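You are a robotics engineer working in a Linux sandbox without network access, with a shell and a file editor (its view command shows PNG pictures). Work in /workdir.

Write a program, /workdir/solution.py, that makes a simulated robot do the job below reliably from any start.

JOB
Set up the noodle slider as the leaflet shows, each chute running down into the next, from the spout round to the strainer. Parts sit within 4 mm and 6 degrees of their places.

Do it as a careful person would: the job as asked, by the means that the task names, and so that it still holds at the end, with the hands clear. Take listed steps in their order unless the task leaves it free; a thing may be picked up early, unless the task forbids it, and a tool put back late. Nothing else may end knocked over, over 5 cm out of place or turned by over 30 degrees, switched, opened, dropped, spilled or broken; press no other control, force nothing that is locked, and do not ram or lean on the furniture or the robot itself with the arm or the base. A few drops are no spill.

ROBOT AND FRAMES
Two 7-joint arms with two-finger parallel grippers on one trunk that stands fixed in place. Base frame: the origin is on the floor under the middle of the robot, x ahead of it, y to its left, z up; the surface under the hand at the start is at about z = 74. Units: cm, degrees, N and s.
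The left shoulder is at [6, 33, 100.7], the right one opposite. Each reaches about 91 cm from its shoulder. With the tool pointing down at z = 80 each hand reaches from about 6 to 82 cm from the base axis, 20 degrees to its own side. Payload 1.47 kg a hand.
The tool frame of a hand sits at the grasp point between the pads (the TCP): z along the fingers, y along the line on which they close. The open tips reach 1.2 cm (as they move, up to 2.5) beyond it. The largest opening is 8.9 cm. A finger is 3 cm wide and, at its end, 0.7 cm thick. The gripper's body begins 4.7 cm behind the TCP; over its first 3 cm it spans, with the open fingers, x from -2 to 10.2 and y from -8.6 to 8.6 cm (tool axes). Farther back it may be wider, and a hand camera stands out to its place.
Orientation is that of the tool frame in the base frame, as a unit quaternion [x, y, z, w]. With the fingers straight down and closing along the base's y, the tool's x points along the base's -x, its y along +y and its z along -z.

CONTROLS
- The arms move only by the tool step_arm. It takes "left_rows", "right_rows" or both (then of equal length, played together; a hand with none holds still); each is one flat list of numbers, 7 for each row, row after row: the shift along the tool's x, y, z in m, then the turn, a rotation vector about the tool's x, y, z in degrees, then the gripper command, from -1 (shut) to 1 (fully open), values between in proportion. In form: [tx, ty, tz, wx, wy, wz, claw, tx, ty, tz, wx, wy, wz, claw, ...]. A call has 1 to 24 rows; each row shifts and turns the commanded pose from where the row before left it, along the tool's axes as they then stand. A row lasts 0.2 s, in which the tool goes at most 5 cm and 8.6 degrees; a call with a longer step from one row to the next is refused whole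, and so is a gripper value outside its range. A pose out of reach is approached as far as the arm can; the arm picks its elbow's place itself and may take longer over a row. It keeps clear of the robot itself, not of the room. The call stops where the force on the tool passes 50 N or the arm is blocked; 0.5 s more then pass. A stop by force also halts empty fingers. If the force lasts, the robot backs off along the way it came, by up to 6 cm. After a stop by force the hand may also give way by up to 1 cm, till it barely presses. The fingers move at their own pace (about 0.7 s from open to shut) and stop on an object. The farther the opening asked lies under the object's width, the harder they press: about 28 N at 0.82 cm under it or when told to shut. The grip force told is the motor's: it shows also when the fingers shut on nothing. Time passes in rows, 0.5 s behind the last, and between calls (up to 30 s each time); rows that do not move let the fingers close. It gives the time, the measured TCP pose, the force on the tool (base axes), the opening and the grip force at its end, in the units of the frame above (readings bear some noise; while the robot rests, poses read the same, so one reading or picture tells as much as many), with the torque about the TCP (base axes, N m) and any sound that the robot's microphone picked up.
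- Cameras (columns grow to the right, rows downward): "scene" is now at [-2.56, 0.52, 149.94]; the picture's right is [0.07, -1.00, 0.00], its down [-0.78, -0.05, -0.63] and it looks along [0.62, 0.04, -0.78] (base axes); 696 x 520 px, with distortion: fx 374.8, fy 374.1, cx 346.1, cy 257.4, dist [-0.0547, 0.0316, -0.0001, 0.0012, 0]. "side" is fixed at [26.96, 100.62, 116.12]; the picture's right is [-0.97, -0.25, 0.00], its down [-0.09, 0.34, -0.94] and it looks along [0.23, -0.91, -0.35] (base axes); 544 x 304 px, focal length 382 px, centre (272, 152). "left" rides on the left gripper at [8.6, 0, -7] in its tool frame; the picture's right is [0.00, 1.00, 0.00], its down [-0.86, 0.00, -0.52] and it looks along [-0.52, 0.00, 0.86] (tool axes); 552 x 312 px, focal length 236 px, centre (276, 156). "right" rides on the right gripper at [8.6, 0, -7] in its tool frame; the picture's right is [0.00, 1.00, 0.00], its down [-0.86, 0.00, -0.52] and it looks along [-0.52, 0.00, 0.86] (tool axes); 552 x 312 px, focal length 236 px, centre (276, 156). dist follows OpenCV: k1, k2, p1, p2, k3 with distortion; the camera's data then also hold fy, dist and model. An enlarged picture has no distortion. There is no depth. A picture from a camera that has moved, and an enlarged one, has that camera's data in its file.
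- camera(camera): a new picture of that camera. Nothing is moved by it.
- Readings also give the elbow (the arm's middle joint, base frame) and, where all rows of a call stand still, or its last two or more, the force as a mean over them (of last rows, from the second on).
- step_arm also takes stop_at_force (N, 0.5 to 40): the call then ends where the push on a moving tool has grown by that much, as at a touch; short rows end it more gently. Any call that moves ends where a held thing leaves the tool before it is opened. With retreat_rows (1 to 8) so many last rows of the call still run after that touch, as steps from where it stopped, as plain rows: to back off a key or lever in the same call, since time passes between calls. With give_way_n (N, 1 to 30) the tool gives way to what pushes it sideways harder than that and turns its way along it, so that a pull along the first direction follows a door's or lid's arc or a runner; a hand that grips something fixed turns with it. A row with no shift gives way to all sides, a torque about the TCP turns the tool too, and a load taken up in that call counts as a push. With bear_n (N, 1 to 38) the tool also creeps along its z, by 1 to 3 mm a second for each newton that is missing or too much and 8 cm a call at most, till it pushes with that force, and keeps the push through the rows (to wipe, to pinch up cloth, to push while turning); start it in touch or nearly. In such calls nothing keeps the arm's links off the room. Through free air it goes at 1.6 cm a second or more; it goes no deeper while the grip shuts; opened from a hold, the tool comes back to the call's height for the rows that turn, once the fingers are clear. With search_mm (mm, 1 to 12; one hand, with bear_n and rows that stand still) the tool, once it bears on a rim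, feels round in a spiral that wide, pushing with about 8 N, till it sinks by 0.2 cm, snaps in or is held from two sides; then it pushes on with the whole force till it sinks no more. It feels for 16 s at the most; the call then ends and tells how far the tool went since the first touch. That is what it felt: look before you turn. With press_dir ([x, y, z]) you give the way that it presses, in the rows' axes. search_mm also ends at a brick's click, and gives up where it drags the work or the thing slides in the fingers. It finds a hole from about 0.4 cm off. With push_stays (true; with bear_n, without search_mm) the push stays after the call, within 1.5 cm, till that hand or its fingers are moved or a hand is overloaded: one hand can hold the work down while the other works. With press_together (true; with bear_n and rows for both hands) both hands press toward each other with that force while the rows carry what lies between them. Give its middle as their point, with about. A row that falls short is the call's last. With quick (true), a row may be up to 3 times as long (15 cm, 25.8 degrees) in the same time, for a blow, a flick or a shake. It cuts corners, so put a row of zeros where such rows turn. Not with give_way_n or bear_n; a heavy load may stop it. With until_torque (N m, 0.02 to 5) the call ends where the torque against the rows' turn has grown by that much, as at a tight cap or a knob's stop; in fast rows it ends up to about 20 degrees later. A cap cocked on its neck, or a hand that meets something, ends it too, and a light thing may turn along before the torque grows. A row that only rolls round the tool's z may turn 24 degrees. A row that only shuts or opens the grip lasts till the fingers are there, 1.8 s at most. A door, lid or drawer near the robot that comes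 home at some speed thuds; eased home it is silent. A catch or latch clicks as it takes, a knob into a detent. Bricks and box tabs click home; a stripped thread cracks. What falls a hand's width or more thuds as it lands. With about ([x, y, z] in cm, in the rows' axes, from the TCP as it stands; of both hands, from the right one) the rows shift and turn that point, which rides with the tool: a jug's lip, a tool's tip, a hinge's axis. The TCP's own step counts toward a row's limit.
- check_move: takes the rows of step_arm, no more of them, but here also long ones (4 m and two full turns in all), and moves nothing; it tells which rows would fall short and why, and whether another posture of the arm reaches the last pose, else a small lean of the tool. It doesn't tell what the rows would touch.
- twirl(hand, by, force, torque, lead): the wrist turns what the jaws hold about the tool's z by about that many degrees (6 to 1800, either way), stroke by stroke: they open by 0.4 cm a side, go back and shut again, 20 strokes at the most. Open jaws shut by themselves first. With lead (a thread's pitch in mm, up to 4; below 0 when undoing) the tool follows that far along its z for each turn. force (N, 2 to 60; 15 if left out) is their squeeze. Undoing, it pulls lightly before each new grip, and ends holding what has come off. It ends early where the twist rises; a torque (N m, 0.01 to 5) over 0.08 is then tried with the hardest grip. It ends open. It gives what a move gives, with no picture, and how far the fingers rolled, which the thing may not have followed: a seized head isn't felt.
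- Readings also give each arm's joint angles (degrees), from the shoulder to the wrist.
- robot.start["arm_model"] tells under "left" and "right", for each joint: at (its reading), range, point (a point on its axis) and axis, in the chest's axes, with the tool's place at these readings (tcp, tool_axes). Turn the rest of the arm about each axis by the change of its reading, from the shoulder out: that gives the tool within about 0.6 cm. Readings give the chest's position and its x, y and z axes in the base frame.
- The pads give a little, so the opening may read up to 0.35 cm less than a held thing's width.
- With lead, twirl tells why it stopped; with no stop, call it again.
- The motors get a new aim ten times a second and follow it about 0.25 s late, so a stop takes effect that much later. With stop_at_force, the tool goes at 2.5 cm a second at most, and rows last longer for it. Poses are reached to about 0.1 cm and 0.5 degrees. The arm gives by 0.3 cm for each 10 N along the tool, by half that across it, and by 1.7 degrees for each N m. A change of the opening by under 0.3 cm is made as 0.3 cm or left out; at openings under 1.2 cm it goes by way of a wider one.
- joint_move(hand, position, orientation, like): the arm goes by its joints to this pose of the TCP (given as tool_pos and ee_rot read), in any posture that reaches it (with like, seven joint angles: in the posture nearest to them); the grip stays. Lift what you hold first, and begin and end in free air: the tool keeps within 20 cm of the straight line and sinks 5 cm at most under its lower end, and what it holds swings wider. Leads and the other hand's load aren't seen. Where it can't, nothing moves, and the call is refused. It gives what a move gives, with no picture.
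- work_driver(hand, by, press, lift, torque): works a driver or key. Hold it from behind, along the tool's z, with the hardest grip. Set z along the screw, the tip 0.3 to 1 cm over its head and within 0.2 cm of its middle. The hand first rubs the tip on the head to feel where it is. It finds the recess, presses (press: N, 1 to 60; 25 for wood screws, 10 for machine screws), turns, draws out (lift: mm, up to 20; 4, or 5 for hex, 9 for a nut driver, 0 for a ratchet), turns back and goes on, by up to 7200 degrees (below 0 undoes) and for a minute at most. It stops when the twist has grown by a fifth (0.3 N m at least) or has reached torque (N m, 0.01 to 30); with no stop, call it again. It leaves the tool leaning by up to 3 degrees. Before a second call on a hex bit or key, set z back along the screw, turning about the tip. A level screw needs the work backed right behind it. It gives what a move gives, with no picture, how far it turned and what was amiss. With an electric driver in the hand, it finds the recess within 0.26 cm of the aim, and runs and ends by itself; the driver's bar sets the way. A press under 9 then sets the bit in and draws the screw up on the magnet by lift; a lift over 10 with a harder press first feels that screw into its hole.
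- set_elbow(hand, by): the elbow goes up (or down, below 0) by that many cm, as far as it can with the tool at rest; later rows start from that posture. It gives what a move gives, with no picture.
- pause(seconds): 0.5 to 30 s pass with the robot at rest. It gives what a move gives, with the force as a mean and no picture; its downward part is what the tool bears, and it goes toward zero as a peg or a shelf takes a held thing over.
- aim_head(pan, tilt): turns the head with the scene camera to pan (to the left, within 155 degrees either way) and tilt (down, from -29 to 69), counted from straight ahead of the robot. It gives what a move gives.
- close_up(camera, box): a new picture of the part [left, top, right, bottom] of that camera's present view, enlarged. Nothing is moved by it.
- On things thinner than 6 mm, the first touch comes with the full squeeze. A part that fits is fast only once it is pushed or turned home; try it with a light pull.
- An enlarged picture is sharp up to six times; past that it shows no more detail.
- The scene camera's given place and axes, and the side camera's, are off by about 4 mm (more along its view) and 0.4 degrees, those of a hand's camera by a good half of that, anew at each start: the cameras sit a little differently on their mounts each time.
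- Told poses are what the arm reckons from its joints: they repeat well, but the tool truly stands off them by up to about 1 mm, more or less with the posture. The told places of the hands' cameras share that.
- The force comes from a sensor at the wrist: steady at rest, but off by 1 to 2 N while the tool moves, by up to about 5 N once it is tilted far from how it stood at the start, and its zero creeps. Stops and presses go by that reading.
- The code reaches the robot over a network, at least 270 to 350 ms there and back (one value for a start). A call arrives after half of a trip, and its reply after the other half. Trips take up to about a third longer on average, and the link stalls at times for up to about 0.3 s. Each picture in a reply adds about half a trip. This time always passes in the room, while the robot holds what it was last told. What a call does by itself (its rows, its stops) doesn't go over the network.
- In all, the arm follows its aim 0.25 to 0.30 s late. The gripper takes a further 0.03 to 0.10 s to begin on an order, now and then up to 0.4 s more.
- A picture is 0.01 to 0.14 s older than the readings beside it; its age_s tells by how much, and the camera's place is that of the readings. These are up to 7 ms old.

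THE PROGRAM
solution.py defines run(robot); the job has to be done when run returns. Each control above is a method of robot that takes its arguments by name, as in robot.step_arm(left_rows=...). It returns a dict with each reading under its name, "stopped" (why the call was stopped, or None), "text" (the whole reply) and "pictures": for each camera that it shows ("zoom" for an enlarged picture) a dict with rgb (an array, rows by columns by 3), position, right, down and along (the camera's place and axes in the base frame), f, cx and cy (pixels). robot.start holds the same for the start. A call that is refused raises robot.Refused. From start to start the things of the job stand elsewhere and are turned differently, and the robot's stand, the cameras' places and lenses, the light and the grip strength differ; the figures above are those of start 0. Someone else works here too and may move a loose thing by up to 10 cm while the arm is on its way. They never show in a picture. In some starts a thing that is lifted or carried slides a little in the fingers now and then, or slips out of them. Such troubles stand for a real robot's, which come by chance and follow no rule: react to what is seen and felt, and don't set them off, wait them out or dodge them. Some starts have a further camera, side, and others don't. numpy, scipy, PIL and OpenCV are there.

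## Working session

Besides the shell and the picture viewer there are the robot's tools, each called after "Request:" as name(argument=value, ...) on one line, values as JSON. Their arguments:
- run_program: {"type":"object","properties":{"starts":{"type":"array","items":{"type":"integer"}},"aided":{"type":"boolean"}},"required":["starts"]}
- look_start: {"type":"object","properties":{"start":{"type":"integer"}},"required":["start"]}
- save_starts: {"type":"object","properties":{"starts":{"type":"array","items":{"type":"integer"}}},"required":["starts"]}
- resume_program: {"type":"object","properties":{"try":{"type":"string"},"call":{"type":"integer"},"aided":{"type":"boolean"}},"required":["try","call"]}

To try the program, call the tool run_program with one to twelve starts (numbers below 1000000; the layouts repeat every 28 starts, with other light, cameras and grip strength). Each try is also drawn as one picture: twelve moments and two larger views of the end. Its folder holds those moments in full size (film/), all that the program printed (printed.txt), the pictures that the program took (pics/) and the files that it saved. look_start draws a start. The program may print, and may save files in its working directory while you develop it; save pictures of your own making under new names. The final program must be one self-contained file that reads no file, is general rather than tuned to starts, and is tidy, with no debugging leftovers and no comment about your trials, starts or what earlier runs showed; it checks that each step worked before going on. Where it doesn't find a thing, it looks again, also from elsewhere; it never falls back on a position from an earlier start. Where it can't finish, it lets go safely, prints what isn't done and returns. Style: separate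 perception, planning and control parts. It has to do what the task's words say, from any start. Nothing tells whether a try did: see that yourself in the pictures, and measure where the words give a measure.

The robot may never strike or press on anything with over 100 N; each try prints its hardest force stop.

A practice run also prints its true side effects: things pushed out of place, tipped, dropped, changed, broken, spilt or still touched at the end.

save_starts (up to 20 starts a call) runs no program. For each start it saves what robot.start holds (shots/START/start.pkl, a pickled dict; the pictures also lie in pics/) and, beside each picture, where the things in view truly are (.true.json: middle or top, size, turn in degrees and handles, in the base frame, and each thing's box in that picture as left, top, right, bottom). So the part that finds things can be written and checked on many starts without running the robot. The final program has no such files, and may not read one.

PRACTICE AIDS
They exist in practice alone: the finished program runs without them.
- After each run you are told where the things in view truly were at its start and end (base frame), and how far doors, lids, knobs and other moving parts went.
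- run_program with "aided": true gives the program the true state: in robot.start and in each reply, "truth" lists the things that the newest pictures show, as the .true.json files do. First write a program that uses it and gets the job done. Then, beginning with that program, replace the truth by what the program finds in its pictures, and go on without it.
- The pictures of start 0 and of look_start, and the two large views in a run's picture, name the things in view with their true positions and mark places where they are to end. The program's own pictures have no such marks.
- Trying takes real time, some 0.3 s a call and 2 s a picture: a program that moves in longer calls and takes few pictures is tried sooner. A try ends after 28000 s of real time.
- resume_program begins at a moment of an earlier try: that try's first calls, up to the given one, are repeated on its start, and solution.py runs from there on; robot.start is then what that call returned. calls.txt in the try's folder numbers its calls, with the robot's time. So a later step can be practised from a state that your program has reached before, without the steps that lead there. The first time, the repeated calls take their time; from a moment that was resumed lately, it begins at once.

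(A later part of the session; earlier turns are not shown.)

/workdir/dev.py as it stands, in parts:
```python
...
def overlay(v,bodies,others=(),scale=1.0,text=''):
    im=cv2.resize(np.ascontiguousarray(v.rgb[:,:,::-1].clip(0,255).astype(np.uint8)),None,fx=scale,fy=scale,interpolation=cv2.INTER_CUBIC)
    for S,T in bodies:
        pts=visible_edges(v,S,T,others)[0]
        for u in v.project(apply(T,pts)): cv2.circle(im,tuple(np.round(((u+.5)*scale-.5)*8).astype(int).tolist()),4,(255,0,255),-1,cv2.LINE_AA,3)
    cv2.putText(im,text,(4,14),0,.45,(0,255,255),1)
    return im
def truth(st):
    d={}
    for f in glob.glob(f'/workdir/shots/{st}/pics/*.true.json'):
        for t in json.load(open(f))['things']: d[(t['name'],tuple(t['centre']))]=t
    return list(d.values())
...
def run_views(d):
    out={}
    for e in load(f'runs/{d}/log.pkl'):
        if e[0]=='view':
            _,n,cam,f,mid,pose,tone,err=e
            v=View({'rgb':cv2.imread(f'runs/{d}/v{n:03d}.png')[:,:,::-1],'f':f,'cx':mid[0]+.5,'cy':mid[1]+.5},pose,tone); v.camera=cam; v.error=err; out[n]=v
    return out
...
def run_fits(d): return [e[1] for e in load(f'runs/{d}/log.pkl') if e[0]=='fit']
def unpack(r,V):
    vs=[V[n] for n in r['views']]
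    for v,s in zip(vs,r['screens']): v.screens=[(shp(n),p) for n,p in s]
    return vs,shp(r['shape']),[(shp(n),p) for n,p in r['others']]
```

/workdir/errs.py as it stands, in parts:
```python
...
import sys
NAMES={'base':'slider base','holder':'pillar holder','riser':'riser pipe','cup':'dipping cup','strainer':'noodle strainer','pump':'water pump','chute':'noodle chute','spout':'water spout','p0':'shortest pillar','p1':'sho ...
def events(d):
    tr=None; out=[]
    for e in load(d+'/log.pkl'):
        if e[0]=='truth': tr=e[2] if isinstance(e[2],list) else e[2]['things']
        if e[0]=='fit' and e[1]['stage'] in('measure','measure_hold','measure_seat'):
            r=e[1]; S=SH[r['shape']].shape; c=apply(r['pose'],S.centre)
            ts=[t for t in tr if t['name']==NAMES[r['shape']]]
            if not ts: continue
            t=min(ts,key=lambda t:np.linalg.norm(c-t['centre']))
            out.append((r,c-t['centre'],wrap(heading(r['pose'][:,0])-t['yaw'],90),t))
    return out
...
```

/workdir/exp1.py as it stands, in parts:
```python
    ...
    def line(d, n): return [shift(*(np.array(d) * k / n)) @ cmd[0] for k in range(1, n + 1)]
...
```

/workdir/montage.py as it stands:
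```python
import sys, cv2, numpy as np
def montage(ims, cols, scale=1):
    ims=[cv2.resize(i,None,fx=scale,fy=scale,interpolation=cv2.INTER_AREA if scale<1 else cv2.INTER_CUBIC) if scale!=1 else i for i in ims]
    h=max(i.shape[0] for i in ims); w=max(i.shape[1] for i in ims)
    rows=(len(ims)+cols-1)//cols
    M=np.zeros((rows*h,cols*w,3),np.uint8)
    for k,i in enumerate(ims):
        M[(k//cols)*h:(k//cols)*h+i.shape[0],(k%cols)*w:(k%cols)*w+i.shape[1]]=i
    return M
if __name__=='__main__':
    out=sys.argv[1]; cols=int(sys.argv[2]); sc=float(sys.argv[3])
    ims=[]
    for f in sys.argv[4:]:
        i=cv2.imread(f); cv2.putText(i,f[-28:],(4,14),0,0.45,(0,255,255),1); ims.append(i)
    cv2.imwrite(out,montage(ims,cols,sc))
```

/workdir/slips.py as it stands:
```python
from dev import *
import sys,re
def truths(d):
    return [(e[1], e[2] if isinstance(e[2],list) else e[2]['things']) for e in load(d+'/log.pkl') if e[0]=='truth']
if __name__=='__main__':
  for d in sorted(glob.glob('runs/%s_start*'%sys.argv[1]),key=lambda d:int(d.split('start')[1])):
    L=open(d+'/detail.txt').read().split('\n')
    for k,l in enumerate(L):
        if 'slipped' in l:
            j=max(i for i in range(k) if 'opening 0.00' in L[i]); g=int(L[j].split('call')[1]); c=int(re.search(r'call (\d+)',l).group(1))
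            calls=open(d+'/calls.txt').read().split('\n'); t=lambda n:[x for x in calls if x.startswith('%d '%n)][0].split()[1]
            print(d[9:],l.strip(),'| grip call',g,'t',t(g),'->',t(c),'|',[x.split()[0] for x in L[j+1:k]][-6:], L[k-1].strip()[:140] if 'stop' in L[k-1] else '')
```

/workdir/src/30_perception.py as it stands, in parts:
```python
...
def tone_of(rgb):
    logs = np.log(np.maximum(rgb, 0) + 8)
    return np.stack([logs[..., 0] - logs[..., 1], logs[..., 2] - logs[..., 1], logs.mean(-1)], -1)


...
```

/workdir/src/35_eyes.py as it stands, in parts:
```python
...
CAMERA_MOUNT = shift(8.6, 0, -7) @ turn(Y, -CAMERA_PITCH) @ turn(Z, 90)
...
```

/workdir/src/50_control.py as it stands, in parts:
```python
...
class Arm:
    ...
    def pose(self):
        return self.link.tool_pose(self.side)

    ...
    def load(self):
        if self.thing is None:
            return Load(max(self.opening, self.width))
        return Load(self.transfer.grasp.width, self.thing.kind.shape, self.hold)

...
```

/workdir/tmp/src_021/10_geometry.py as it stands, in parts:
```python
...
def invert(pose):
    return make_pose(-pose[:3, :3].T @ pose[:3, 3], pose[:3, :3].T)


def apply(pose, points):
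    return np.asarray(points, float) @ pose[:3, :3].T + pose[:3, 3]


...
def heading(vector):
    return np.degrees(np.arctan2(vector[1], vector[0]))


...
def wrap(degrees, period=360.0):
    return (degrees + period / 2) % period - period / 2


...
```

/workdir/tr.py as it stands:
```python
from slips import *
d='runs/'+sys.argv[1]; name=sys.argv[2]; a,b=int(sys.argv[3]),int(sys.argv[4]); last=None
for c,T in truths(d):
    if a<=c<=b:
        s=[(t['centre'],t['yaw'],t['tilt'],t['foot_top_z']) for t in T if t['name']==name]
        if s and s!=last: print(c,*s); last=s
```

View /workdir/tmp/m1.png

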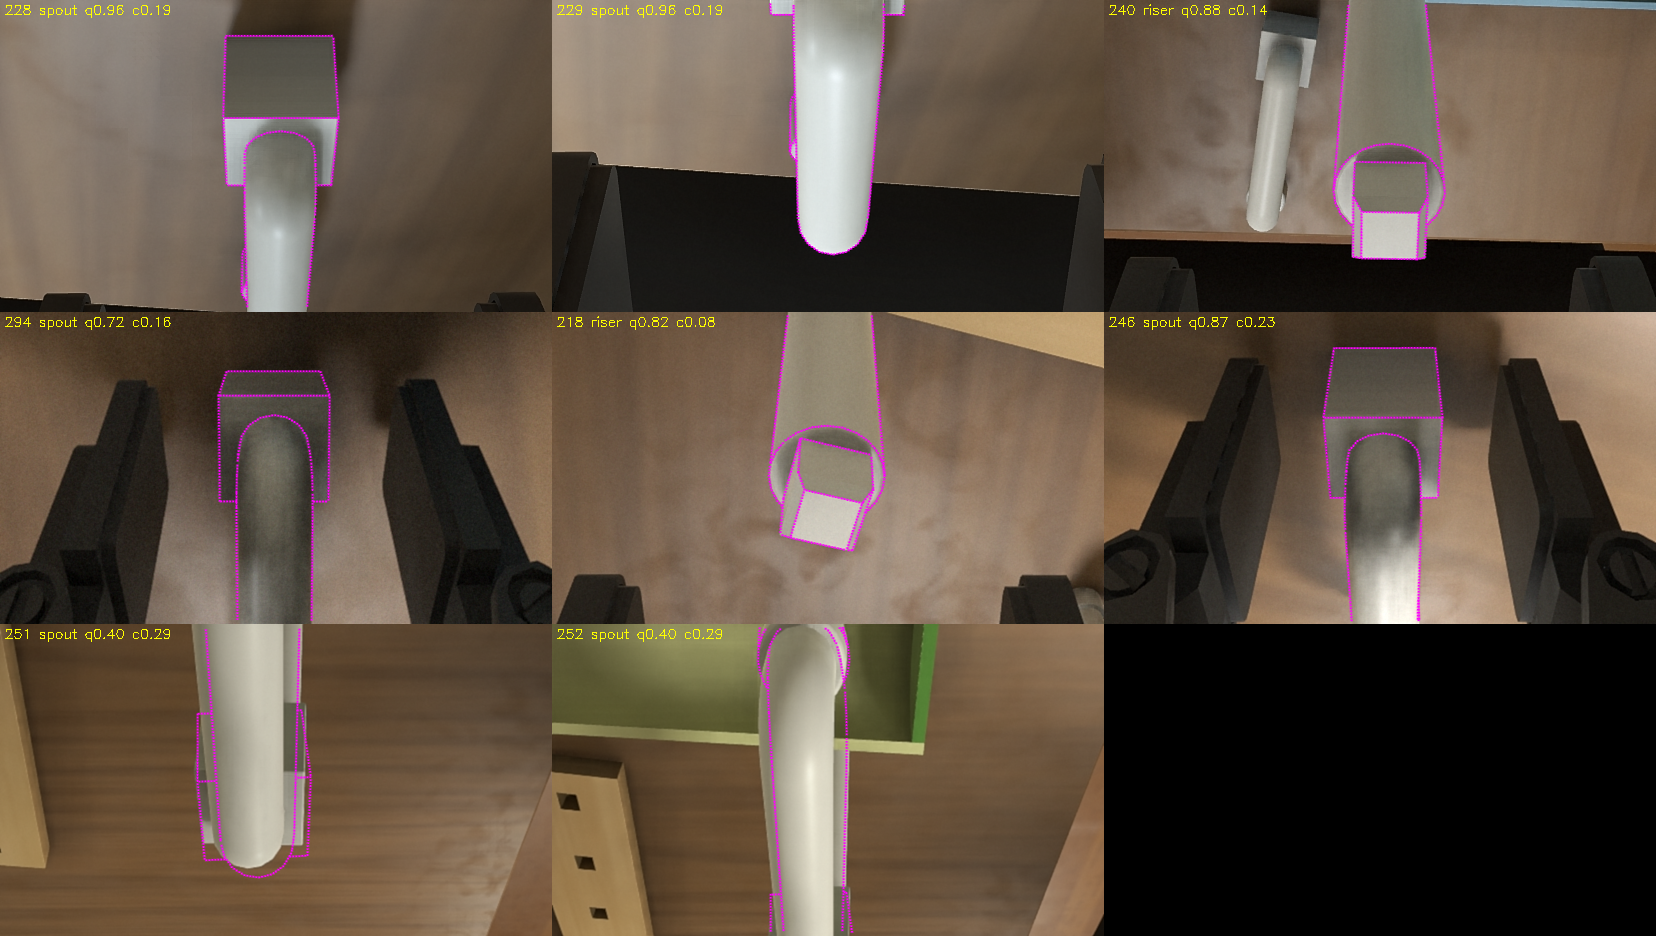

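```bash
cd /workdir && cat > tmp/a.py <<'EOF'
from dev import *
for s in (0,1,3,4,5,7,8,9,11,12,13):
    d='023_start%d'%s; V=run_views(d); line=[]
    st=None
    for cam in ('scene','left','right'):
        vs=[v for v in V.values() if v.camera==cam]
        T=np.array([v.tone for v in vs]); 
        # blue plate tone
        B=[]
        for v in vs:
            t=tone_of(v.rgb[::6,::6]).reshape(-1,3); m=(t[:,0]<-0.1)&(t[:,0]>-0.4)&(t[:,1]>-0.02)&(t[:,1]<0.3)&(t[:,2]>4.3)
            if m.mean()>0.1: B.append(np.median(t[m],0))
        B=np.array(B).reshape(-1,3)
        line.append('%s first %s rng %s %s blue %s sd %s'%(cam[0],T[0,:2],np.percentile(T[:,0],[5,50,95]),np.percentile(T[:,1],[5,50,95]),np.median(B,0)[:2] if len(B) else '',B.std(0)[:2] if len(B) else ''))
    print(s,*line[1:],sep='\n  ')
EOF
./py tmp/a.py
```

```text
0
  l first [ 0.26 -0.39] rng [0.2  0.25 0.26] [-0.4  -0.37 -0.25] blue [-0.22  0.04] sd [0.02 0.01]
  r first [ 0.26 -0.36] rng [0.21 0.25 0.26] [-0.37 -0.35 -0.27] blue [-0.22  0.05] sd [0.01 0.01]
1
  l first [ 0.27 -0.36] rng [0.21 0.25 0.27] [-0.37 -0.33 -0.24] blue [-0.2   0.06] sd [0.01 0.  ]
  r first [ 0.27 -0.34] rng [0.25 0.27 0.3 ] [-0.38 -0.34 -0.28] blue [-0.19  0.07] sd [0.01 0.01]
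3
  l first [ 0.22 -0.35] rng [0.15 0.2  0.22] [-0.35 -0.32 -0.2 ] blue [-0.27  0.09] sd [0.01 0.01]
  r first [ 0.18 -0.28] rng [0.14 0.18 0.2 ] [-0.31 -0.29 -0.2 ] blue [-0.28  0.11] sd [0.01 0.02]
4
  l first [ 0.22 -0.32] rng [0.16 0.2  0.22] [-0.34 -0.31 -0.25] blue [-0.24  0.09] sd [0.02 0.01]
  r first [ 0.27 -0.33] rng [0.23 0.26 0.28] [-0.35 -0.34 -0.31] blue [-0.2   0.08] sd [0.03 0.01]
5
  l first [ 0.18 -0.25] rng [0.12 0.19 0.2 ] [-0.3  -0.27 -0.15] blue [-0.28  0.13] sd [0.02 0.01]
  r first [ 0.19 -0.27] rng [0.14 0.19 0.2 ] [-0.29 -0.27 -0.18] blue [-0.28  0.12] sd [0.02 0.01]
7
  l first [ 0.24 -0.32] rng [0.18 0.24 0.25] [-0.35 -0.32 -0.2 ] blue [-0.22  0.08] sd [0.01 0.01]
  r first [ 0.25 -0.32] rng [0.19 0.24 0.26] [-0.34 -0.31 -0.22] blue [-0.22  0.08] sd [0.02 0.01]
8
  l first [ 0.21 -0.29] rng [0.16 0.22 0.23] [-0.33 -0.31 -0.24] blue [-0.25  0.09] sd [0.01 0.01]
  r first [ 0.23 -0.33] rng [0.21 0.22 0.23] [-0.35 -0.33 -0.28] blue [-0.25  0.09] sd [0.01 0.01]
9
  l first [ 0.25 -0.33] rng [0.18 0.24 0.25] [-0.36 -0.33 -0.24] blue [-0.22  0.07] sd [0.02 0.01]
  r first [ 0.28 -0.35] rng [0.24 0.28 0.28] [-0.37 -0.34 -0.3 ] blue [-0.19  0.06] sd [0.01 0.01]
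11
  l first [ 0.27 -0.33] rng [0.21 0.27 0.28] [-0.38 -0.35 -0.25] blue [-0.19  0.06] sd [0.01 0.01]
  r first [ 0.24 -0.36] rng [0.21 0.24 0.24] [-0.39 -0.37 -0.29] blue [-0.24  0.04] sd [0.01 0.01]
12
  l first [ 0.28 -0.39] rng [0.22 0.28 0.29] [-0.43 -0.4  -0.31] blue [-0.19  0.01] sd [0.01 0.01]
  r first [ 0.25 -0.39] rng [0.15 0.22 0.25] [-0.39 -0.34 -0.22] blue [-0.23  0.03] sd [0.01 0.01]
13
  l first [ 0.25 -0.32] rng [0.19 0.25 0.27] [-0.36 -0.33 -0.22] blue [-0.21  0.07] sd [0.03 0.01]
  r first [ 0.22 -0.33] rng [0.19 0.22 0.23] [-0.35 -0.32 -0.26] blue [-0.24  0.07] sd [0.01 0.01]
```

```bash
cd /workdir && grep -n -A14 '== spout' runs/023_start0/detail.txt | head -24 | cut -c1-190; python tr.py 023_start0 "riser pipe" 660 730 | tail -8; python tr.py 023_start0 "water spout" 695 730 | tail -6; for s in 3 12 13; do python tr.py 023_start$s "riser pipe" 500 1300 | tail -1; python tr.py 023_start$s "water spout" 500 1300 | tail -1;  python tr.py 023_start$s "water pump" 500 1300 | tail -1; done; python tr.py 023_start0 "water pump" 500 1300 | tail -1; python - <<'EOF'
import pickle
s=pickle.load(open('/workdir/shots/0/start.pkl','rb'))
for side in ('left','right'): print([ (j['range']) for j in s['arm_model'][side]['joints']])
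EOF
```

```text
211:== spout call 671 t 1072.1
212-   measure v [237, 238] q 0.97 f 0.74 s 0.67 c 0.97 d[-0.08 -0.14 -0.14] r[-0.1  0.2  0.1]
213-   measure v [239, 240] q 0.98 f 0.89 s 0.59 c 0.98 d[0.02 0.06 0.08] r[ 0.1 -0.1  0.1]
214-   plan left cost 4.7 lean 24 J [ 23 -24 -19 164 -49  42 -70] model J7 -77 elbow off 4
215-   measure v [241, 242] q 0.98 f 0.94 s 0.46 c 0.72 d[-0.03 -0.03  0.03] r[ 0.  -0.1  0. ]
216-   opening 0.00 -> 2.21 F [0.0, -0.3, 0.2] call 684
217-   seat v [243, 244] q 0.98 f 0.95 s 0.61 c -1.00 d[-0.02  0.06 -0.15] r[ 0.  -0.1  0.4]
218-   hold v [245, 246] q 0.86 f 0.76 s 0.49 c 0.86 d[ 0.12 -0.01  0.03] r[ 0.  -0.5 -0.6]
219-   hold v [247, 248] q 0.89 f 0.80 s 0.48 c 0.89 d[-0.03 -0.    0.  ] r[0.1 0.4 0.1]
220-   poke True [ 0.03 -0.05 -0.06] [ 0.01  0.02 -0.01] 0.2 0.0 0.2 0.2 0.0 0.0 3.0 6.4 11.5 2.9
221-   hold v [249, 250] q 0.88 f 0.71 s 0.45 c 0.85 d[ 0.03  0.01 -0.  ] r[-0.  -0.5  0. ]
222-   opening 3.81 -> 3.84 F [0.3, -0.3, 0.2] call 712
223-   left at J [ 39  10   6  85 -18 101 -46] model J7 -47 elbow off 0
224-   measure v [251, 252] q 0.40 f 0.15 s 0.19 c 0.29 d[ 0.71 -0.    0.41] r[ 2.2 -3.6 -0.9]
225-   !! call 715 the spout isn't where it should be
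--
229:== spout call 724 t 1150.4
230-   measure v [257, 258] q 0.75 f 0.22 s 0.35 c 0.40 d[-0.38  0.09 -0.04] r[ 0.7  1.  -0. ]
231-   !! call 728 the left hand has no grasp for the spout
232-   opening 5.53 -> 5.52 F [0.2, -0.2, 0.2] call 729
233-   survey v 259 lost [] changed []
234:== spout call 736 t 1171.5
235-   !! call 736 no grasp takes the part to its place
236-   survey v 263 lost [] changed []
701 ([44.1, 10.7, 89.0], -90.0, 0, [78.7, 99.3])
703 ([44.1, 10.6, 89.0], -90.0, 0, [78.7, 99.3])
704 ([44.1, 10.7, 89.0], -90.0, 0, [78.7, 99.3])
705 ([44.0, 10.6, 89.0], -90.0, 0, [78.7, 99.3])
706 ([44.1, 10.6, 89.0], -90.0, 0, [78.7, 99.3])
707 ([44.1, 10.6, 89.0], -90.0, 1, [78.7, 99.3])
709 ([44.1, 10.6, 89.0], -90.0, 0, [78.7, 99.3])
712 ([44.4, 10.3, 89.0], -90.0, 3, [78.7, 99.4])
705 ([44.0, 6.9, 100.2], -90.0, 0, [98.1, 102.3])
706 ([44.1, 6.9, 100.0], -90.0, 0, [98.0, 102.1])
707 ([44.1, 6.8, 100.0], -90.0, 0, [98.0, 102.1])
708 ([44.2, 6.8, 100.0], -90.0, 0, [97.9, 102.1])
709 ([44.1, 6.8, 100.0], -90.0, 0, [97.9, 102.1])
712 ([44.7, 6.1, 99.8], -90.0, 5, [97.3, 102.3])
672 ([39.0, 5.2, 89.0], -90.0, 2, [78.7, 99.4])
672 ([39.1, 1.0, 99.8], -90.0, 5, [97.4, 102.3])
614 ([39.0, 5.6, 78.0], 90.0, 0, [76.0, 80.0])
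1147 ([49.0, 0.3, 89.0], -90.0, 2, [78.7, 99.4])
1147 ([49.0, -3.9, 99.8], -90.0, 5, [97.4, 102.2])
1089 ([48.9, 0.7, 78.0], 180.0, 0, [76.0, 80.0])
751 ([49.1, 0.3, 89.0], -90.0, 2, [78.7, 99.4])
751 ([49.1, -3.9, 99.8], -90.0, 5, [97.4, 102.2])
667 ([49.1, 0.7, 78.0], -90.0, 0, [76.0, 80.0])
653 ([44.1, 10.7, 78.0], -90.0, 0, [76.0, 80.0])Traceback (most recent call last):
  File "<stdin>", line 3, in <module>
KeyError: 'joints'
```

```bash
cd /workdir && grep -A12 '== short pillar' runs/023_start12/detail.txt | grep -E 'measure|hold|seat' | head -14 | cut -c1-150;  grep -A9 '== short pillar' runs/023_start8/detail.txt | grep -E 'measure|hold|seat' | head -7 | cut -c1-150; grep -A7 '== pump' runs/023_start7/detail.txt | cut -c1-150
```

```text
   measure v [129, 130] q 0.72 f 0.66 s 0.31 c 0.72 d[-0.27 -0.05 -0.  ] r[ 0.3 -0.2  1. ]
   measure v [131, 132] q 0.72 f 0.67 s 0.31 c 0.72 d[ 0.   -0.02  0.02] r[-0.2 -0.   0.5]
   measure v [133, 134] q 0.56 f 0.33 s 0.18 c 0.56 d[-0.02  0.03  0.01] r[-0.1  0.1 -0.2]
   seat v [135, 136] q 0.81 f 0.58 s 0.60 c -1.00 d[-0.15 -0.15 -0.09] r[ 0.2 -0.2  0.1]
   hold v [137, 138] q 0.58 f 0.32 s 0.22 c 0.58 d[ 0.01 -0.05 -0.04] r[-0.2  1.   1.5]
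   hold v [139, 140] q 0.53 f 0.48 s 0.18 c 0.53 d[ 0.03 -0.06 -0.07] r[-0.3  0.2  1. ]
   hold v [141, 142] q 0.51 f 0.45 s 0.16 c 0.51 d[ 0.01  0.02 -0.01] r[0.3 0.5 0.7]
   seat v [149, 150] q 0.84 f 0.59 s 0.64 c -1.00 d[-0.01 -0.   -0.02] r[ 0.1 -0.1  0. ]
   hold v [151, 152] q 0.55 f 0.48 s 0.21 c 0.55 d[ 0.13 -0.01  0.01] r[-0.3 -1.6 -0.7]
   hold v [153, 154] q 0.52 f 0.47 s 0.18 c 0.52 d[-0.03 -0.02  0.  ] r[-0.1  0.2 -0.3]
   hold v [155, 156] q 0.49 f 0.46 s 0.16 c 0.49 d[ 0.05 -0.01 -0.01] r[-0.1 -0.3 -0. ]
   hold v [163, 164] q 0.69 f 0.64 s 0.31 c 0.69 d[ 0.06 -0.01  0.21] r[ 1.2  0.7 -2.7]
   hold v [165, 166] q 0.56 f 0.31 s 0.23 c 0.56 d[ 0.03  0.02 -0.01] r[ 0.  -0.1  0.1]
   hold v [167, 168] q 0.41 f 0.23 s 0.14 c 0.41 d[-0.03 -0.01 -0.04] r[-0.6  0.4  1.1]
   measure v [111, 112] q 0.68 f 0.55 s 0.31 c 0.68 d[-0.2   0.06  0.07] r[ 0.3  0.1 29.3]
   measure v [113, 114] q 0.52 f 0.43 s 0.16 c 0.52 d[0.02 0.   0.03] r[-0. -0.  0.]
   seat v [115, 116] q 0.64 f 0.46 s 0.39 c -1.00 d[ 0.08  0.06 -0.07] r[-0.  -0.   0.1]
   hold v [117, 118] q 0.59 f 0.28 s 0.24 c 0.55 d[ 0.04  0.   -0.49] r[-0.   0.4  1.4]
   hold v [119, 120] q 0.54 f 0.31 s 0.17 c 0.54 d[-0.06 -0.01  0.07] r[-0.   0.   0.6]
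   hold v [121, 122] q 0.48 f 0.28 s 0.15 c 0.48 d[ 0.06  0.   -0.06] r[-0.  -0.1 -0.2]
   stop at call 487 stopped in row 13 (left hand): the held thing left the tool; the commanded pose is now the measured one
== pump call 198 t 350.4
   measure v [55] q 0.97 f 0.92 s 0.38 c 0.97 d[-0.06 -0.1  -0.05] r[ 0.  -0.5  0.1]
   measure v [56] q 0.97 f 0.93 s 0.46 c 0.97 d[ 0.04 -0.01  0.  ] r[-0.1 -0.1 -0. ]
   plan right cost 2.4 lean 12 J [ 38  40  40  90 -42  63 103] model J7 88 elbow off 8
   measure v [57] q 0.99 f 0.97 s 0.35 c 0.99 d[-0.03 -0.01  0.07] r[ 0.  -0.   0.3]
   opening 0.00 -> 4.41 F [-0.1, 0.1, -0.2] call 207
   seat v [58, 59] q 0.75 f 0.69 s 0.31 c -1.00 d[ 0.13 -0.19  0.1 ] r[-0.1 -0.1  0.1]
   hold v [60] q 0.99 f 0.98 s 0.49 c 0.99 d[-0.08 -0.   -0.07] r[ 0.   0.7 -0.2]
```

```bash
cd /workdir && python - <<'EOF'
import pickle
s=pickle.load(open('/workdir/shots/0/start.pkl','rb'))
m=s['arm_model']['left']; print(m.keys()); print(m['range'] if 'range' in m else m)
print(s['arm_model']['right']['range'])
EOF
cat > tmp/a.py <<'EOF'
from dev import *
import sys
ims=[]
for a in sys.argv[2:]:
    d,ns=a.split(':'); d='0%s_start%s'%tuple(d.split('/')); V=run_views(d); F=run_fits(d)
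    for n in map(int,ns.split(',')):
        rs=[r for r in F if n in r['views'] and r['stage']!='update']
        if not rs: ims.append(overlay(V[n],[],text=str(n))); continue
        r=max(rs,key=lambda r:r['support']); vs,S,o=unpack(r,V)
        ims.append(overlay(V[n],[(S,r['pose'])],o,text='%d %s %s q%.2f c%.2f'%(n,r['stage'],r['shape'],r['quality'],r.get('credit',-1))))
cv2.imwrite('tmp/m1.png',montage(ims,int(sys.argv[1])))
EOF
cp tmp/a.py sh.py; python sh.py 3 23/12:129,133,134,137,138,151 23/7:58,59 23/1:89
```

```text
dict_keys(['at', 'range', 'point', 'axis', 'slides', 'tcp', 'tool_axes'])
[[-175.0, 175.0], [-116.0, 118.0], [-175.0, 175.0], [-3.0, 181.0], [-175.0, 175.0], [-95.0, 178.0], [-175.0, 175.0]]
[[-175.0, 175.0], [-116.0, 118.0], [-175.0, 175.0], [-3.0, 181.0], [-175.0, 175.0], [-95.0, 178.0], [-175.0, 175.0]]
```

View /workdir/tmp/m1.png

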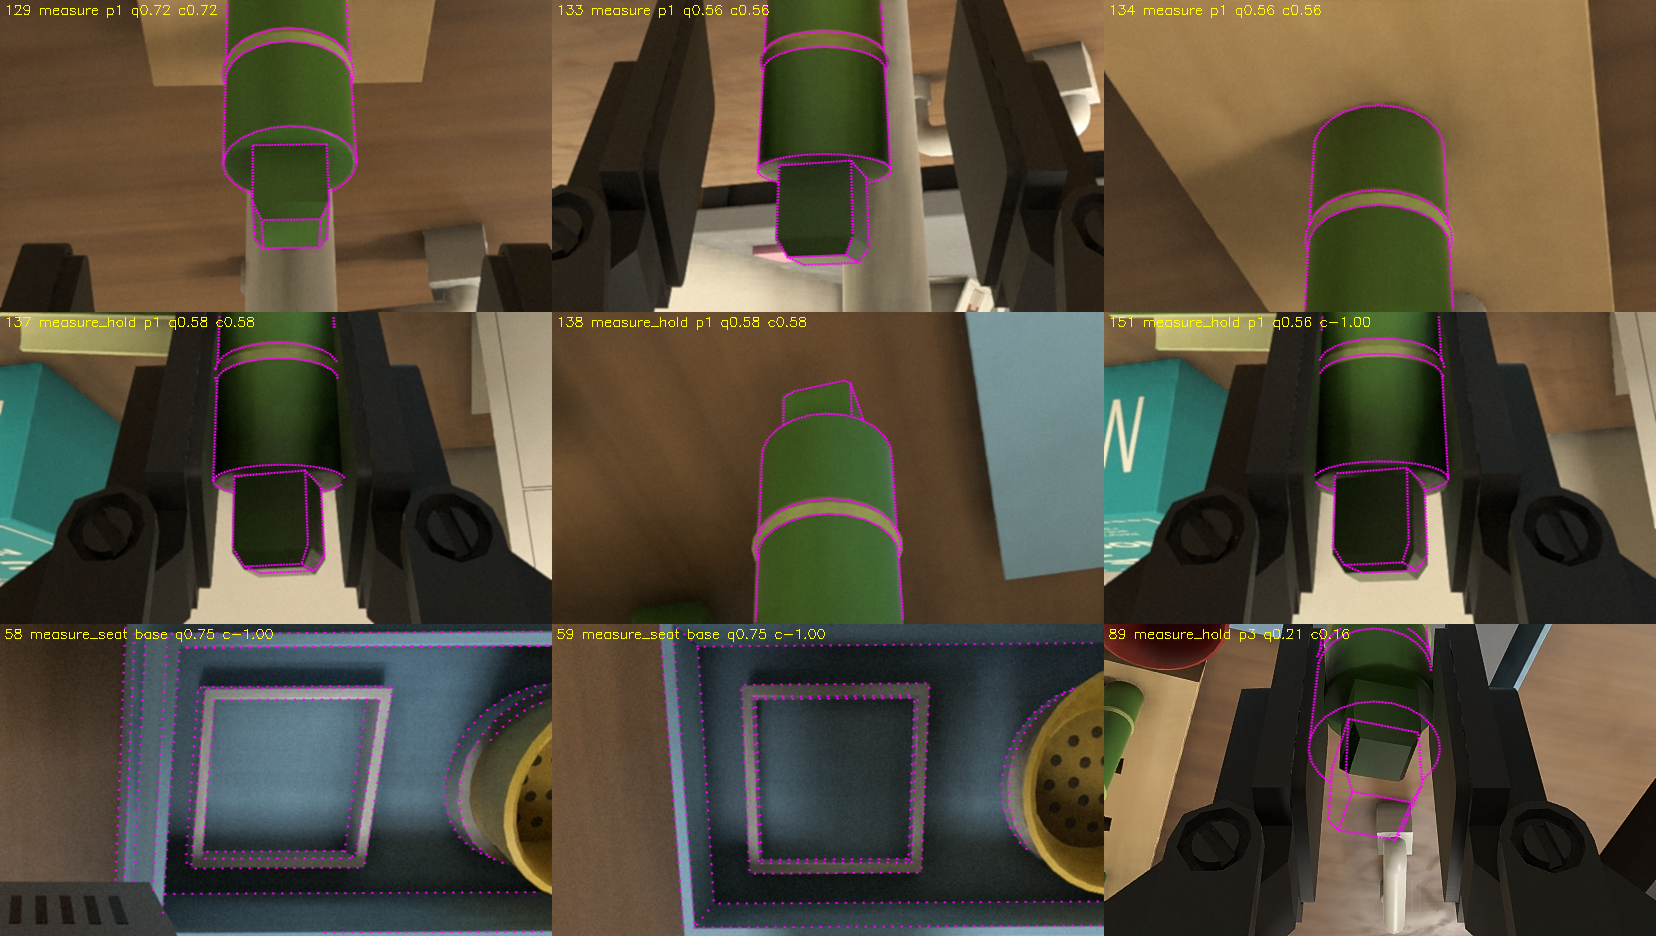

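```bash
cd /workdir && cat > tmp/a.py <<'EOF'
from errs import *
# true pose in camera frame at the last pre-grip measure vs. at each hold measure
for d in sorted(glob.glob('runs/023_start*')):
    V=run_views(d[5:]); ev=events(d); pre=None; out=[]
    for k,(r,e,y,t) in enumerate(ev):
        if r['stage']=='measure': pre=(r,e,y,t); n=0
        if r['stage']=='measure_hold' and 'credit' in r and pre and pre[0]['shape']==r['shape']:
            n+=1
            if n!=2: continue
            def rel(r,t):
                cam=V[r['views'][0]].pose
                return t['yaw']-heading(cam[:,0]), apply(invert(cam@invert(CAMERA_MOUNT)),t['centre'])
            a,pa=rel(pre[0],pre[3]); b,pb=rel(r,t)
            out.append('%s %.1f/%.1f/%.1f %s'%(r['shape'],pre[2],wrap(b-a,90),y,(pb-pa).round(1)) if r['shape'] not in('cup','strainer') else '%s %s'%(r['shape'],(pb-pa).round(1)))
    print(d[9:],'; '.join(out).replace('0. ','0').replace('-0 ','0 ').replace('  ',' '))
T=events('runs/023_start12'); 
import pickle
for s in range(14):
    tr=truth(s); h=[t for t in tr if t['name']=='pillar holder'][0]
    print(s,[(round(wrap(t['yaw']-h['yaw'],90),1),round(t['foot_top_z'][0]-74,1)) for t in tr if 'pillar' in t['name'] and t is not h or 'riser' in t['name']])
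EOF
./py tmp/a.py
```

```text
start0 cup [0 -0.1 0.1]; strainer [0 -0.1 0.1]; pump 0.2/0.5/-0.3 [-00 0.]; p0 -0.3/0.2/-0.1 [0 0-0.]; p3 0.1/-0.0/0.0 [0 -0.1 -0]; p2 0.3/0.6/0.4 [0 0.1 -0]; p1 -1.6/2.9/-1.7 [0 -0.2 0.1]; chute -0.3/0.0/-0.5 [-0.1 0 -0.1]; chute -0.5/0.0/-0.5 [ 0.1 0.1 -0.1]; chute 0.3/0.4/-0.0 [0 0.1 0.1]; chute -0.3/-1.3/0.5 [-0.1 0 -0]; riser 0.4/-0.4/0.5 [ 0.1 -0.1 -0.2]; spout -0.2/0.1/-0.4 [-0.1 0 -0]
start1 cup [0 0.1 0.1]; strainer [0 0.1 0.1]; pump -0.5/-0.2/0.0 [0 0.1 0.2]; p0 -0.5/-0.7/0.3 [-0.1 -0.1 0.1]; p3 -0.9/-0.2/-0.5 [ 0.1 0 -0.2]
start10 
start11 cup [-00 0.]; strainer [ 0.1 0 -0.1]; pump 0.3/0.1/0.4 [000.]; p0 0.2/0.2/-0.1 [-0.1 0 0]; p3 -0.1/-0.1/0.3 [0 0.1 -0]; p2 0.0/0.5/0.3 [ 0 -0.1 -0.1]; p1 0.3/0.1/0.4 [ 0.1 -0.1 0]; chute 0.4/0.5/0.2 [ 0.1 -0.2 0.1]; chute 0.3/-0.2/0.3 [ 0.2 -0.1 -0]
start12 cup [000.]; strainer [ 0.1 0 -0]; pump -0.0/-1.0/0.1 [-0.1 -0.2 0.2]; p0 -0.1/-0.2/0.7 [0.1 0.1 0.1]; p3 0.6/0.4/-0.4 [ 0-0-0.]; p2 0.4/0.5/-0.3 [ 0 -0.1 -0]; p1 0.6/0.0/2.5 [-0.1 0.1 -0]; p1 0.4/0.3/-0.3 [0 0.1 0.1]; chute -0.5/-0.0/-0.5 [-0.3 -0.4 0.1]; chute -0.2/-0.4/0.3 [ 0 0.3 -0.1]; chute -0.1/0.0/-0.3 [ 0 0-0.]; chute -0.3/-0.8/0.4 [-0.2 0.1 -0]; riser -0.5/-1.2/0.4 [ 0 0.3 -0]; spout -0.5/0.0/-0.5 [-0.1 0 0.2]
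start13 cup [0 -0.1 0]; strainer [0 -0.1 -0]; pump 0.1/-0.4/0.2 [-0.1 0 0]; p0 0.3/0.2/0.4 [ 0 0 0.1]; p3 0.1/0.4/0.2 [0 -0.1 -0.1]; p2 0.4/0.6/-0.1 [0 0-0.]; p1 0.7/0.1/1.0 [ 0.1 -0.1 -0]; chute -0.2/-0.2/0.2 [0.2 0 0]; chute -0.0/0.1/-0.1 [-0.1 -0.2 0]; chute 0.4/0.2/0.2 [ 0.2 0 0.1]; chute 0.5/0.6/0.1 [ 0.2 -0.2 0.2]; riser 0.5/1.1/0.3 [ 0 -0.1 0.1]; spout -0.1/-0.3/0.2 [-0.2 0.2 0.2]
start3 cup [-0.1 0 -0]; strainer [0 0 0.1]; pump 0.6/0.0/0.3 [-0.2 -0.1 0.1]; p0 0.1/-0.4/0.2 [ 00 0.]; p3 -0.5/-0.7/0.1 [ 0 -0.1 -0]; p2 -0.6/-0.5/0.0 [-0.1 -0.1 -0.1]; p1 -0.6/-0.8/0.0 [-0.1 0 -0.1]; chute -0.3/-0.2/-0.3 [0 0.1 0]; chute 0.2/0.2/-0.3 [ 0.1 -0.1 0.1]; chute -0.0/-0.1/-0.1 [0 0-0.]; chute -0.2/-0.3/0.3 [ 0.1 -0.1 -0]; riser -0.5/-0.6/0.1 [-0.1 0 0]; spout -0.3/0.1/-0.1 [ 0.1 0 0.1]
start4 cup [0 0.1 0]; strainer [-0.1 0 0]; pump 0.4/0.6/-0.1 [-0.1 0 0.2]; p0 0.3/0.4/0.2 [ 00 0.]; p3 -0.2/2.9/0.2 [ 0 -0.1 -0]; p2 -0.1/-0.3/0.1 [-00 0.]
start5 cup [0 -0.1 0]; strainer [0 0 0.]; pump 0.2/1.1/-0.3 [0 0 0.2]; p0 -0.6/0.2/-0.6 [-0.1 0.1 0]; p3 0.2/-0.3/1.4 [ 0.1 0 -0]; p2 -0.3/-0.4/0.3 [ 0.1 0 -0]; p1 0.3/-0.9/0.1 [ 0 -0.2 -0.1]; chute -0.1/-0.5/0.2 [ 0.3 0 0]; chute -0.3/0.4/-0.4 [ 00 0.]; chute -0.3/-0.4/-0.2 [-00 0.]; chute 0.3/0.7/-0.1 [-0.1 -0.1 -0]; riser -0.1/-0.1/0.4 [ 0 0 -0.1]
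start7 cup [-0.2 0.1 -0.2]; strainer [-0.1 -0.1 0]; pump 0.0/0.0/-0.3 [0.1 0 0.1]; p0 -0.0/0.5/-0.8 [ 0 -0.1 0.1]; p3 0.0/-0.1/-0.5 [0 0 -0.2]; p2 -0.0/0.4/-0.4 [-0.1 0 0]; p1 0.2/-0.4/-0.0 [ 0-0-0.]; chute 0.2/0.6/-0.2 [ 0 -0.1 -0]; chute -0.4/0.6/0.0 [-0.3 -0.2 -0.1]; chute 0.1/0.8/-0.2 [0.1 0.1 0]; chute -0.1/-0.9/0.6 [-0.1 -0.1 -0.1]; riser -0.1/0.8/-0.5 [ 0.1 0 -0]; riser 0.4/0.0/0.6 [-0.1 -0.1 -0.2]; spout 0.3/0.2/0.3 [ 0.3 0 0.5]; spout 0.4/0.6/-0.3 [0 0 0.2]
start8 cup [-0.1 0.1 0]; strainer [ 0 0 0.1]; pump -0.4/0.0/-0.6 [ 0 0 -0.1]; p0 0.3/-0.1/0.1 [ 0 0-0.]; p3 0.2/1.0/-0.2 [0 -0.1 -0.3]; p2 0.2/0.7/-0.4 [0 0 0.]; p1 -0.1/4.6/-2.7 [ 0.3 -0.2 0.3]
start9 cup [-0.1 -0.1 -0]; strainer [ 0 0.1 -0]; pump -0.4/-0.4/-0.1 [0 0 0.]; p0 -0.7/-0.7/-1.7 [ 0 0 0.1]; p3 -0.2/0.2/-1.0 [ 0 -0.1 -0.1]; p2 -0.2/0.1/-0.3 [ 0 -0.1 -0]; p1 -0.7/0.4/-0.4 [ 0.1 -0.1 -0]; chute -0.1/-0.4/0.6 [-0.2 0.2 0.1]; chute 0.5/0.5/-0.0 [ 0.1 -0.3 -0.1]
0 [(23.0, 0.0), (0.0, 0.7), (0.0, 0.7), (0.0, 0.7), (0.0, 0.7)]
1 [(-15.0, 0.0), (0.0, 0.7), (0.0, 0.7), (0.0, 0.7), (0.0, 0.7)]
2 [(25.0, 0.0), (0.0, 0.7), (0.0, 0.7), (0.0, 0.7), (0.0, 0.7)]
3 [(9.0, 0.0), (0.0, 0.7), (0.0, 0.7), (0.0, 0.7), (0.0, 0.7)]
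4 [(-41.0, 0.0), (0.0, 0.7), (0.0, 0.7), (0.0, 0.7), (0.0, 0.7)]
5 [(16.0, 0.0), (0.0, 0.7), (0.0, 0.7), (0.0, 0.7), (0.0, 0.7)]
6 [(-32.0, 0.0), (0.0, 0.7), (0.0, 0.7), (0.0, 0.7), (0.0, 0.7)]
7 [(-8.0, 0.0), (0.0, 0.7), (0.0, 0.7), (0.0, 0.7), (0.0, 0.7)]
8 [(26.0, 0.0), (0.0, 0.7), (0.0, 0.7), (0.0, 0.7), (0.0, 0.7)]
9 [(-23.0, 0.0), (0.0, 0.7), (0.0, 0.7), (0.0, 0.7), (0.0, 0.7)]
10 [(37.0, 0.0), (0.0, 0.7), (0.0, 0.7), (0.0, 0.7), (0.0, 0.7)]Traceback (most recent call last):
  File "/workdir/tmp/a.py", line 19, in <module>
    tr=truth(s); h=[t for t in tr if t['name']=='pillar holder'][0]
                   ~~~~~~~~~~~~~~~~~~~~~~~~~~~~~~~~~~~~~~~~~~~~~^^^
IndexError: list index out of range
```

```bash
cd /workdir && cat > tmp/a.py <<'EOF'
from errs import *
rows=[]
for d in sorted(glob.glob('runs/023_start*')+glob.glob('runs/022_start*')):
    try: V=run_views(d[5:]); ev=events(d)
    except Exception as e: continue
    pre=None
    for k,(r,e,y,t) in enumerate(ev):
        if r['stage']=='measure': pre=(r,e,y,t); n=0
        if r['stage']=='measure_hold' and 'credit' in r and pre and pre[0]['shape']==r['shape'] and r['shape'] in('p0','p1','p2','p3','riser'):
            n+=1
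            if n!=2: continue
            def rel(r,t): return t['yaw']-heading(V[r['views'][0]].pose[:,0])
            a=rel(pre[0],pre[3]); b=rel(r,t); tool=V[r['views'][0]].pose@invert(CAMERA_MOUNT)
            lean=np.degrees(np.arcsin(tool[2,0]))
            rows.append((round(a%90,1),round(wrap(b-a,90),1),round(y,1),r['shape'],round(lean),round(r['quality'],2),d[9:]))
for r in sorted(rows): print(*r,end=' | ')
EOF
./py tmp/a.py
```

```text
0.1 -0.4 -0.0 p1 -25 0.58 start7 | 0.2 0.2 -0.4 p1 -24 0.61 start5 | 0.3 -0.9 0.1 p1 -24 0.6 start5 | 0.4 0.5 -0.8 p0 -1 0.51 start7 | 0.5 -1.2 0.4 riser 0 0.76 start12 | 13.5 0.1 1.0 p1 -25 0.56 start13 | 14.2 0.4 -0.4 p3 0 0.45 start12 | 14.3 0.0 2.5 p1 -25 0.53 start12 | 14.7 0.1 0.4 p1 -25 0.61 start11 | 14.8 -0.2 1.8 p3 -1 0.52 start5 | 14.9 -0.4 0.2 p0 0 0.45 start3 | 14.9 -0.3 1.4 p3 -1 0.53 start5 | 15.0 -3.9 1.7 p2 0 0.49 start2 | 15.2 0.1 -0.3 p2 12 0.42 start9 | 29.7 -0.1 0.1 p0 0 0.5 start8 | 29.7 0.6 -0.1 p2 25 0.38 start13 | 44.5 0.5 -0.3 p2 12 0.5 start12 | 44.6 0.0 0.6 riser 2 0.71 start7 | 44.8 0.5 0.3 p2 12 0.37 start11 | 59.8 0.9 -0.3 p0 -1 0.58 start2 | 59.9 -0.4 0.5 riser 0 0.78 start0 | 59.9 -0.2 0.7 p0 0 0.5 start12 | 60.0 -0.1 0.3 p3 12 0.42 start11 | 60.4 0.4 -0.4 p1 -25 0.56 start9 | 60.5 -0.6 0.1 riser 0 0.74 start3 | 60.7 -0.2 -0.1 p0 0 0.53 start5 | 60.8 -0.7 -1.7 p0 12 0.51 start9 | 60.9 -0.7 0.3 p0 -12 0.61 start1 | 60.9 0.4 -0.3 p1 -24 0.56 start2 | 74.0 1.1 0.3 riser 1 0.79 start13 | 74.5 0.6 0.4 p2 0 0.46 start0 | 74.5 1.0 -0.2 p3 0 0.5 start8 | 74.7 -0.4 0.3 p2 0 0.48 start5 | 74.7 0.2 0.4 p0 0 0.61 start13 | 74.8 0.6 -0.3 p2 0 0.47 start5 | 74.9 0.7 -0.4 p2 0 0.43 start8 | 75.0 0.4 0.2 p3 0 0.44 start13 | 75.0 2.9 -1.7 p1 -24 0.56 start0 | 75.1 -0.3 0.1 p2 0 0.46 start4 | 75.1 -0.1 -0.5 p3 0 0.52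 start7 | 75.1 -0.1 0.4 riser 0 0.83 start5 | 75.1 -0.0 0.0 p3 0 0.46 start0 | 75.3 -0.2 0.2 riser 1 0.75 start2 | 75.3 0.0 -0.2 p3 0 0.46 start2 | 75.3 0.2 -1.0 p3 0 0.51 start9 | 75.3 4.6 -2.7 p1 -24 0.54 start8 | 75.4 -0.7 0.1 p3 0 0.48 start3 | 75.4 -0.2 -0.5 p3 0 0.49 start1 | 75.4 0.4 -0.4 p2 0 0.46 start7 | 75.4 2.9 0.2 p3 0 0.5 start4 | 75.5 0.2 -0.6 p0 0 0.57 start5 | 75.5 0.2 -0.1 p0 0 0.54 start0 | 75.6 -0.5 0.0 p2 0 0.38 start3 | 75.9 -0.8 0.0 p1 -24 0.56 start3 | 89.2 0.3 -0.3 p1 -24 0.55 start12 | 89.4 0.4 0.2 p0 0 0.49 start4 | 89.8 0.2 -0.1 p0 0 0.4 start11 | 89.9 0.8 -0.5 riser 0 0.8 start7 | 
```

```bash
cd /workdir && cat > npk.py <<'EOF'
import glob,sys,collections
tab=collections.defaultdict(list)
for d in sorted(glob.glob('runs/%s_start*'%sys.argv[1]),key=lambda d:int(d.split('start')[1])):
    step=None;n=0
    for l in open(d+'/detail.txt'):
        if l.startswith('=='):
            if n: tab[step].append('%dx'%n)
            step=l[3:].split(' call')[0]; n=0
        if 'poke' in l:
            n+=1
            if 'True' in l: tab[step].append(str(n)); n=0
for k,v in tab.items(): print(k.ljust(30),*v)
EOF
python npk.py 023; grep -A45 '== pump' runs/023_start7/detail.txt | grep -E 'poke|hold' | cut -c1-120 | head -20
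```

```text
dipping cup                    1 8 1 1 1 1 3 1 1 1 2
strainer                       1 1 1 1 1 3 4 1 1 1 1 1
pump                           6 2 1 6 3 29x 1 2 5 9 2
shortest pillar                1 2 1 1 3 1 1 2 1 1 1
tallest pillar                 1 1x 1 1 1 1 1 1 1 1
tall pillar                    1 1 1 1 2 1 1 1 1 2
short pillar                   1 1 1 1 15x 1 1 15x 15x 1 1 1
chute on the shortest pillar   1 1 1 1 1 1 3 1
chute on the short pillar      1 1 1 1 1 1 1 1
chute on the tall pillar       1 1 1 1 4 1
chute on the tallest pillar    1 4 1 1 2 1
riser pipe                     1 1 1 15 1 1 1
spout                          1 1 1 1 1 2
   hold v [60] q 0.99 f 0.98 s 0.49 c 0.99 d[-0.08 -0.   -0.07] r[ 0.   0.7 -0.2]
   hold v [61] q 0.90 f 0.78 s 0.30 c 0.90 d[ 0.01 -0.01 -0.03] r[-0.3 -0.2 -0. ]
   poke False [-0.   -0.05  1.52] [-0.01 -0.06  0.04] -1.3 1.5 5.1 -1.2
   hold v [62] q 0.82 f 0.62 s 0.26 c 0.82 d[ 0.01 -0.    0.  ] r[-0.  -0.5  0. ]
   poke False [ 0.01 -0.02  1.52] [-0.01  0.    0.01] 8.2 -0.9
   poke False [ 0.02 -0.02  1.53] [-0.01 -0.03  0.03] 6.2 -0.7
   poke False [ 0.03 -0.05  1.51] [0.01 0.06 0.15] 5.6 -1.8
   poke False [-0.06  0.1   1.58] [0.03 0.02 0.14] 7.3 -1.7
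   poke False [0.07 0.01 1.52] [0.   0.04 0.14] 5.2 -1.7
   poke False [ 0.01 -0.04  1.53] [0.01 0.02 0.07] 6.8 -1.9
   poke False [-0.12  0.02  1.49] [ 0.03 -0.01  0.16] 5.4 -2.1
   hold v [63] q 0.77 f 0.48 s 0.29 c 0.77 d[ 0.11  0.01 -0.97] r[  0.3 -10.9   0.1]
   poke False [-0.    0.    1.52] [-0.01  0.01  0.04] -1.0 1.1 5.7 -1.1
   poke False [0.07 0.02 1.52] [-0.    0.03  0.03] -1.3 0.6 5.0 -1.6
   poke False [0.01 0.02 1.42] [ 0.01 -0.01 -0.09] -1.1 2.1 -1.7
   poke False [-0.05 -0.03  1.53] [-0.03  0.02  0.03] -1.2 1.0 5.5 -1.4
   poke False [0.03 0.   1.5 ] [-0.03 -0.01  0.06] -1.5 1.8 5.7 -2.0
   poke False [0.08 0.03 1.43] [-0.04  0.08 -0.01] -1.4 2.0 -1.6
   poke False [0.03 0.02 1.59] [-0.01 -0.01  0.03] -1.5 -0.4 5.1 -1.2
   hold v [64] q 0.76 f 0.49 s 0.33 c 0.76 d[ 0.01 -0.02  0.  ] r[-0.2 -0.2  0.2]
```

```bash
cd /workdir && python sh.py 2 23/7:61,62,63,64; python tr.py 023_start7 "water pump" 207 330 | awk 'NR%4==1' | head -20; sed -n 212,232p runs/023_start7/calls.txt | cut -c1-100
```

```text
207 ([33.6, 22.3, 76.0], -10.0, 0, [74.0, 78.0])
211 ([32.9, 10.7, 85.1], 0.0, 1, [83.1, 87.2])
218 ([39.1, 10.6, 79.4], 0.0, 1, [77.4, 81.4])
222 ([39.1, 10.5, 79.4], 0.0, 1, [77.4, 81.5])
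226 ([39.1, 10.5, 79.7], 0.0, 1, [77.7, 81.7])
231 ([39.1, 10.6, 79.7], 0.0, 1, [77.6, 81.7])
235 ([38.9, 10.7, 78.4], 0.0, 11, [76.0, 80.8])
240 ([38.8, 10.6, 78.4], 0.0, 11, [76.0, 80.8])
245 ([38.9, 10.5, 78.5], 0.0, 11, [76.2, 80.9])
249 ([38.9, 10.5, 78.4], 0.0, 11, [76.0, 80.8])
253 ([38.9, 10.6, 78.6], 0.0, 11, [76.2, 81.0])
258 ([38.9, 10.7, 78.8], 0.0, 11, [76.4, 81.2])
262 ([38.7, 10.6, 78.5], 0.0, 11, [76.1, 80.9])
266 ([38.9, 10.5, 78.7], 0.0, 11, [76.3, 81.1])
271 ([38.9, 10.5, 78.6], 0.0, 11, [76.2, 81.0])
275 ([38.9, 10.5, 78.6], 0.0, 11, [76.3, 81.0])
279 ([38.9, 10.7, 78.6], 0.0, 11, [76.2, 81.0])
284 ([39.2, 10.8, 79.9], 0.0, 1, [77.9, 82.0])
288 ([39.1, 10.4, 79.4], 0.0, 1, [77.4, 81.5])
292 ([39.1, 10.4, 79.7], 0.0, 1, [77.7, 81.7])
212 378.6 s close_up
213 379.1 s close_up
214 381.2 s step_arm
215 381.5 s close_up
216 383.2 s step_arm
217 384.7 s step_arm
218 386.1 s step_arm
219 387.6 s step_arm
220 389.0 s step_arm
221 390.4 s step_arm
222 391.9 s step_arm
223 393.9 s step_arm
224 395.6 s step_arm
225 397.2 s step_arm
226 399.3 s step_arm
227 399.6 s close_up
228 400.9 s step_arm
229 402.3 s step_arm
230 403.8 s step_arm
231 405.2 s step_arm
232 406.7 s step_arm
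```

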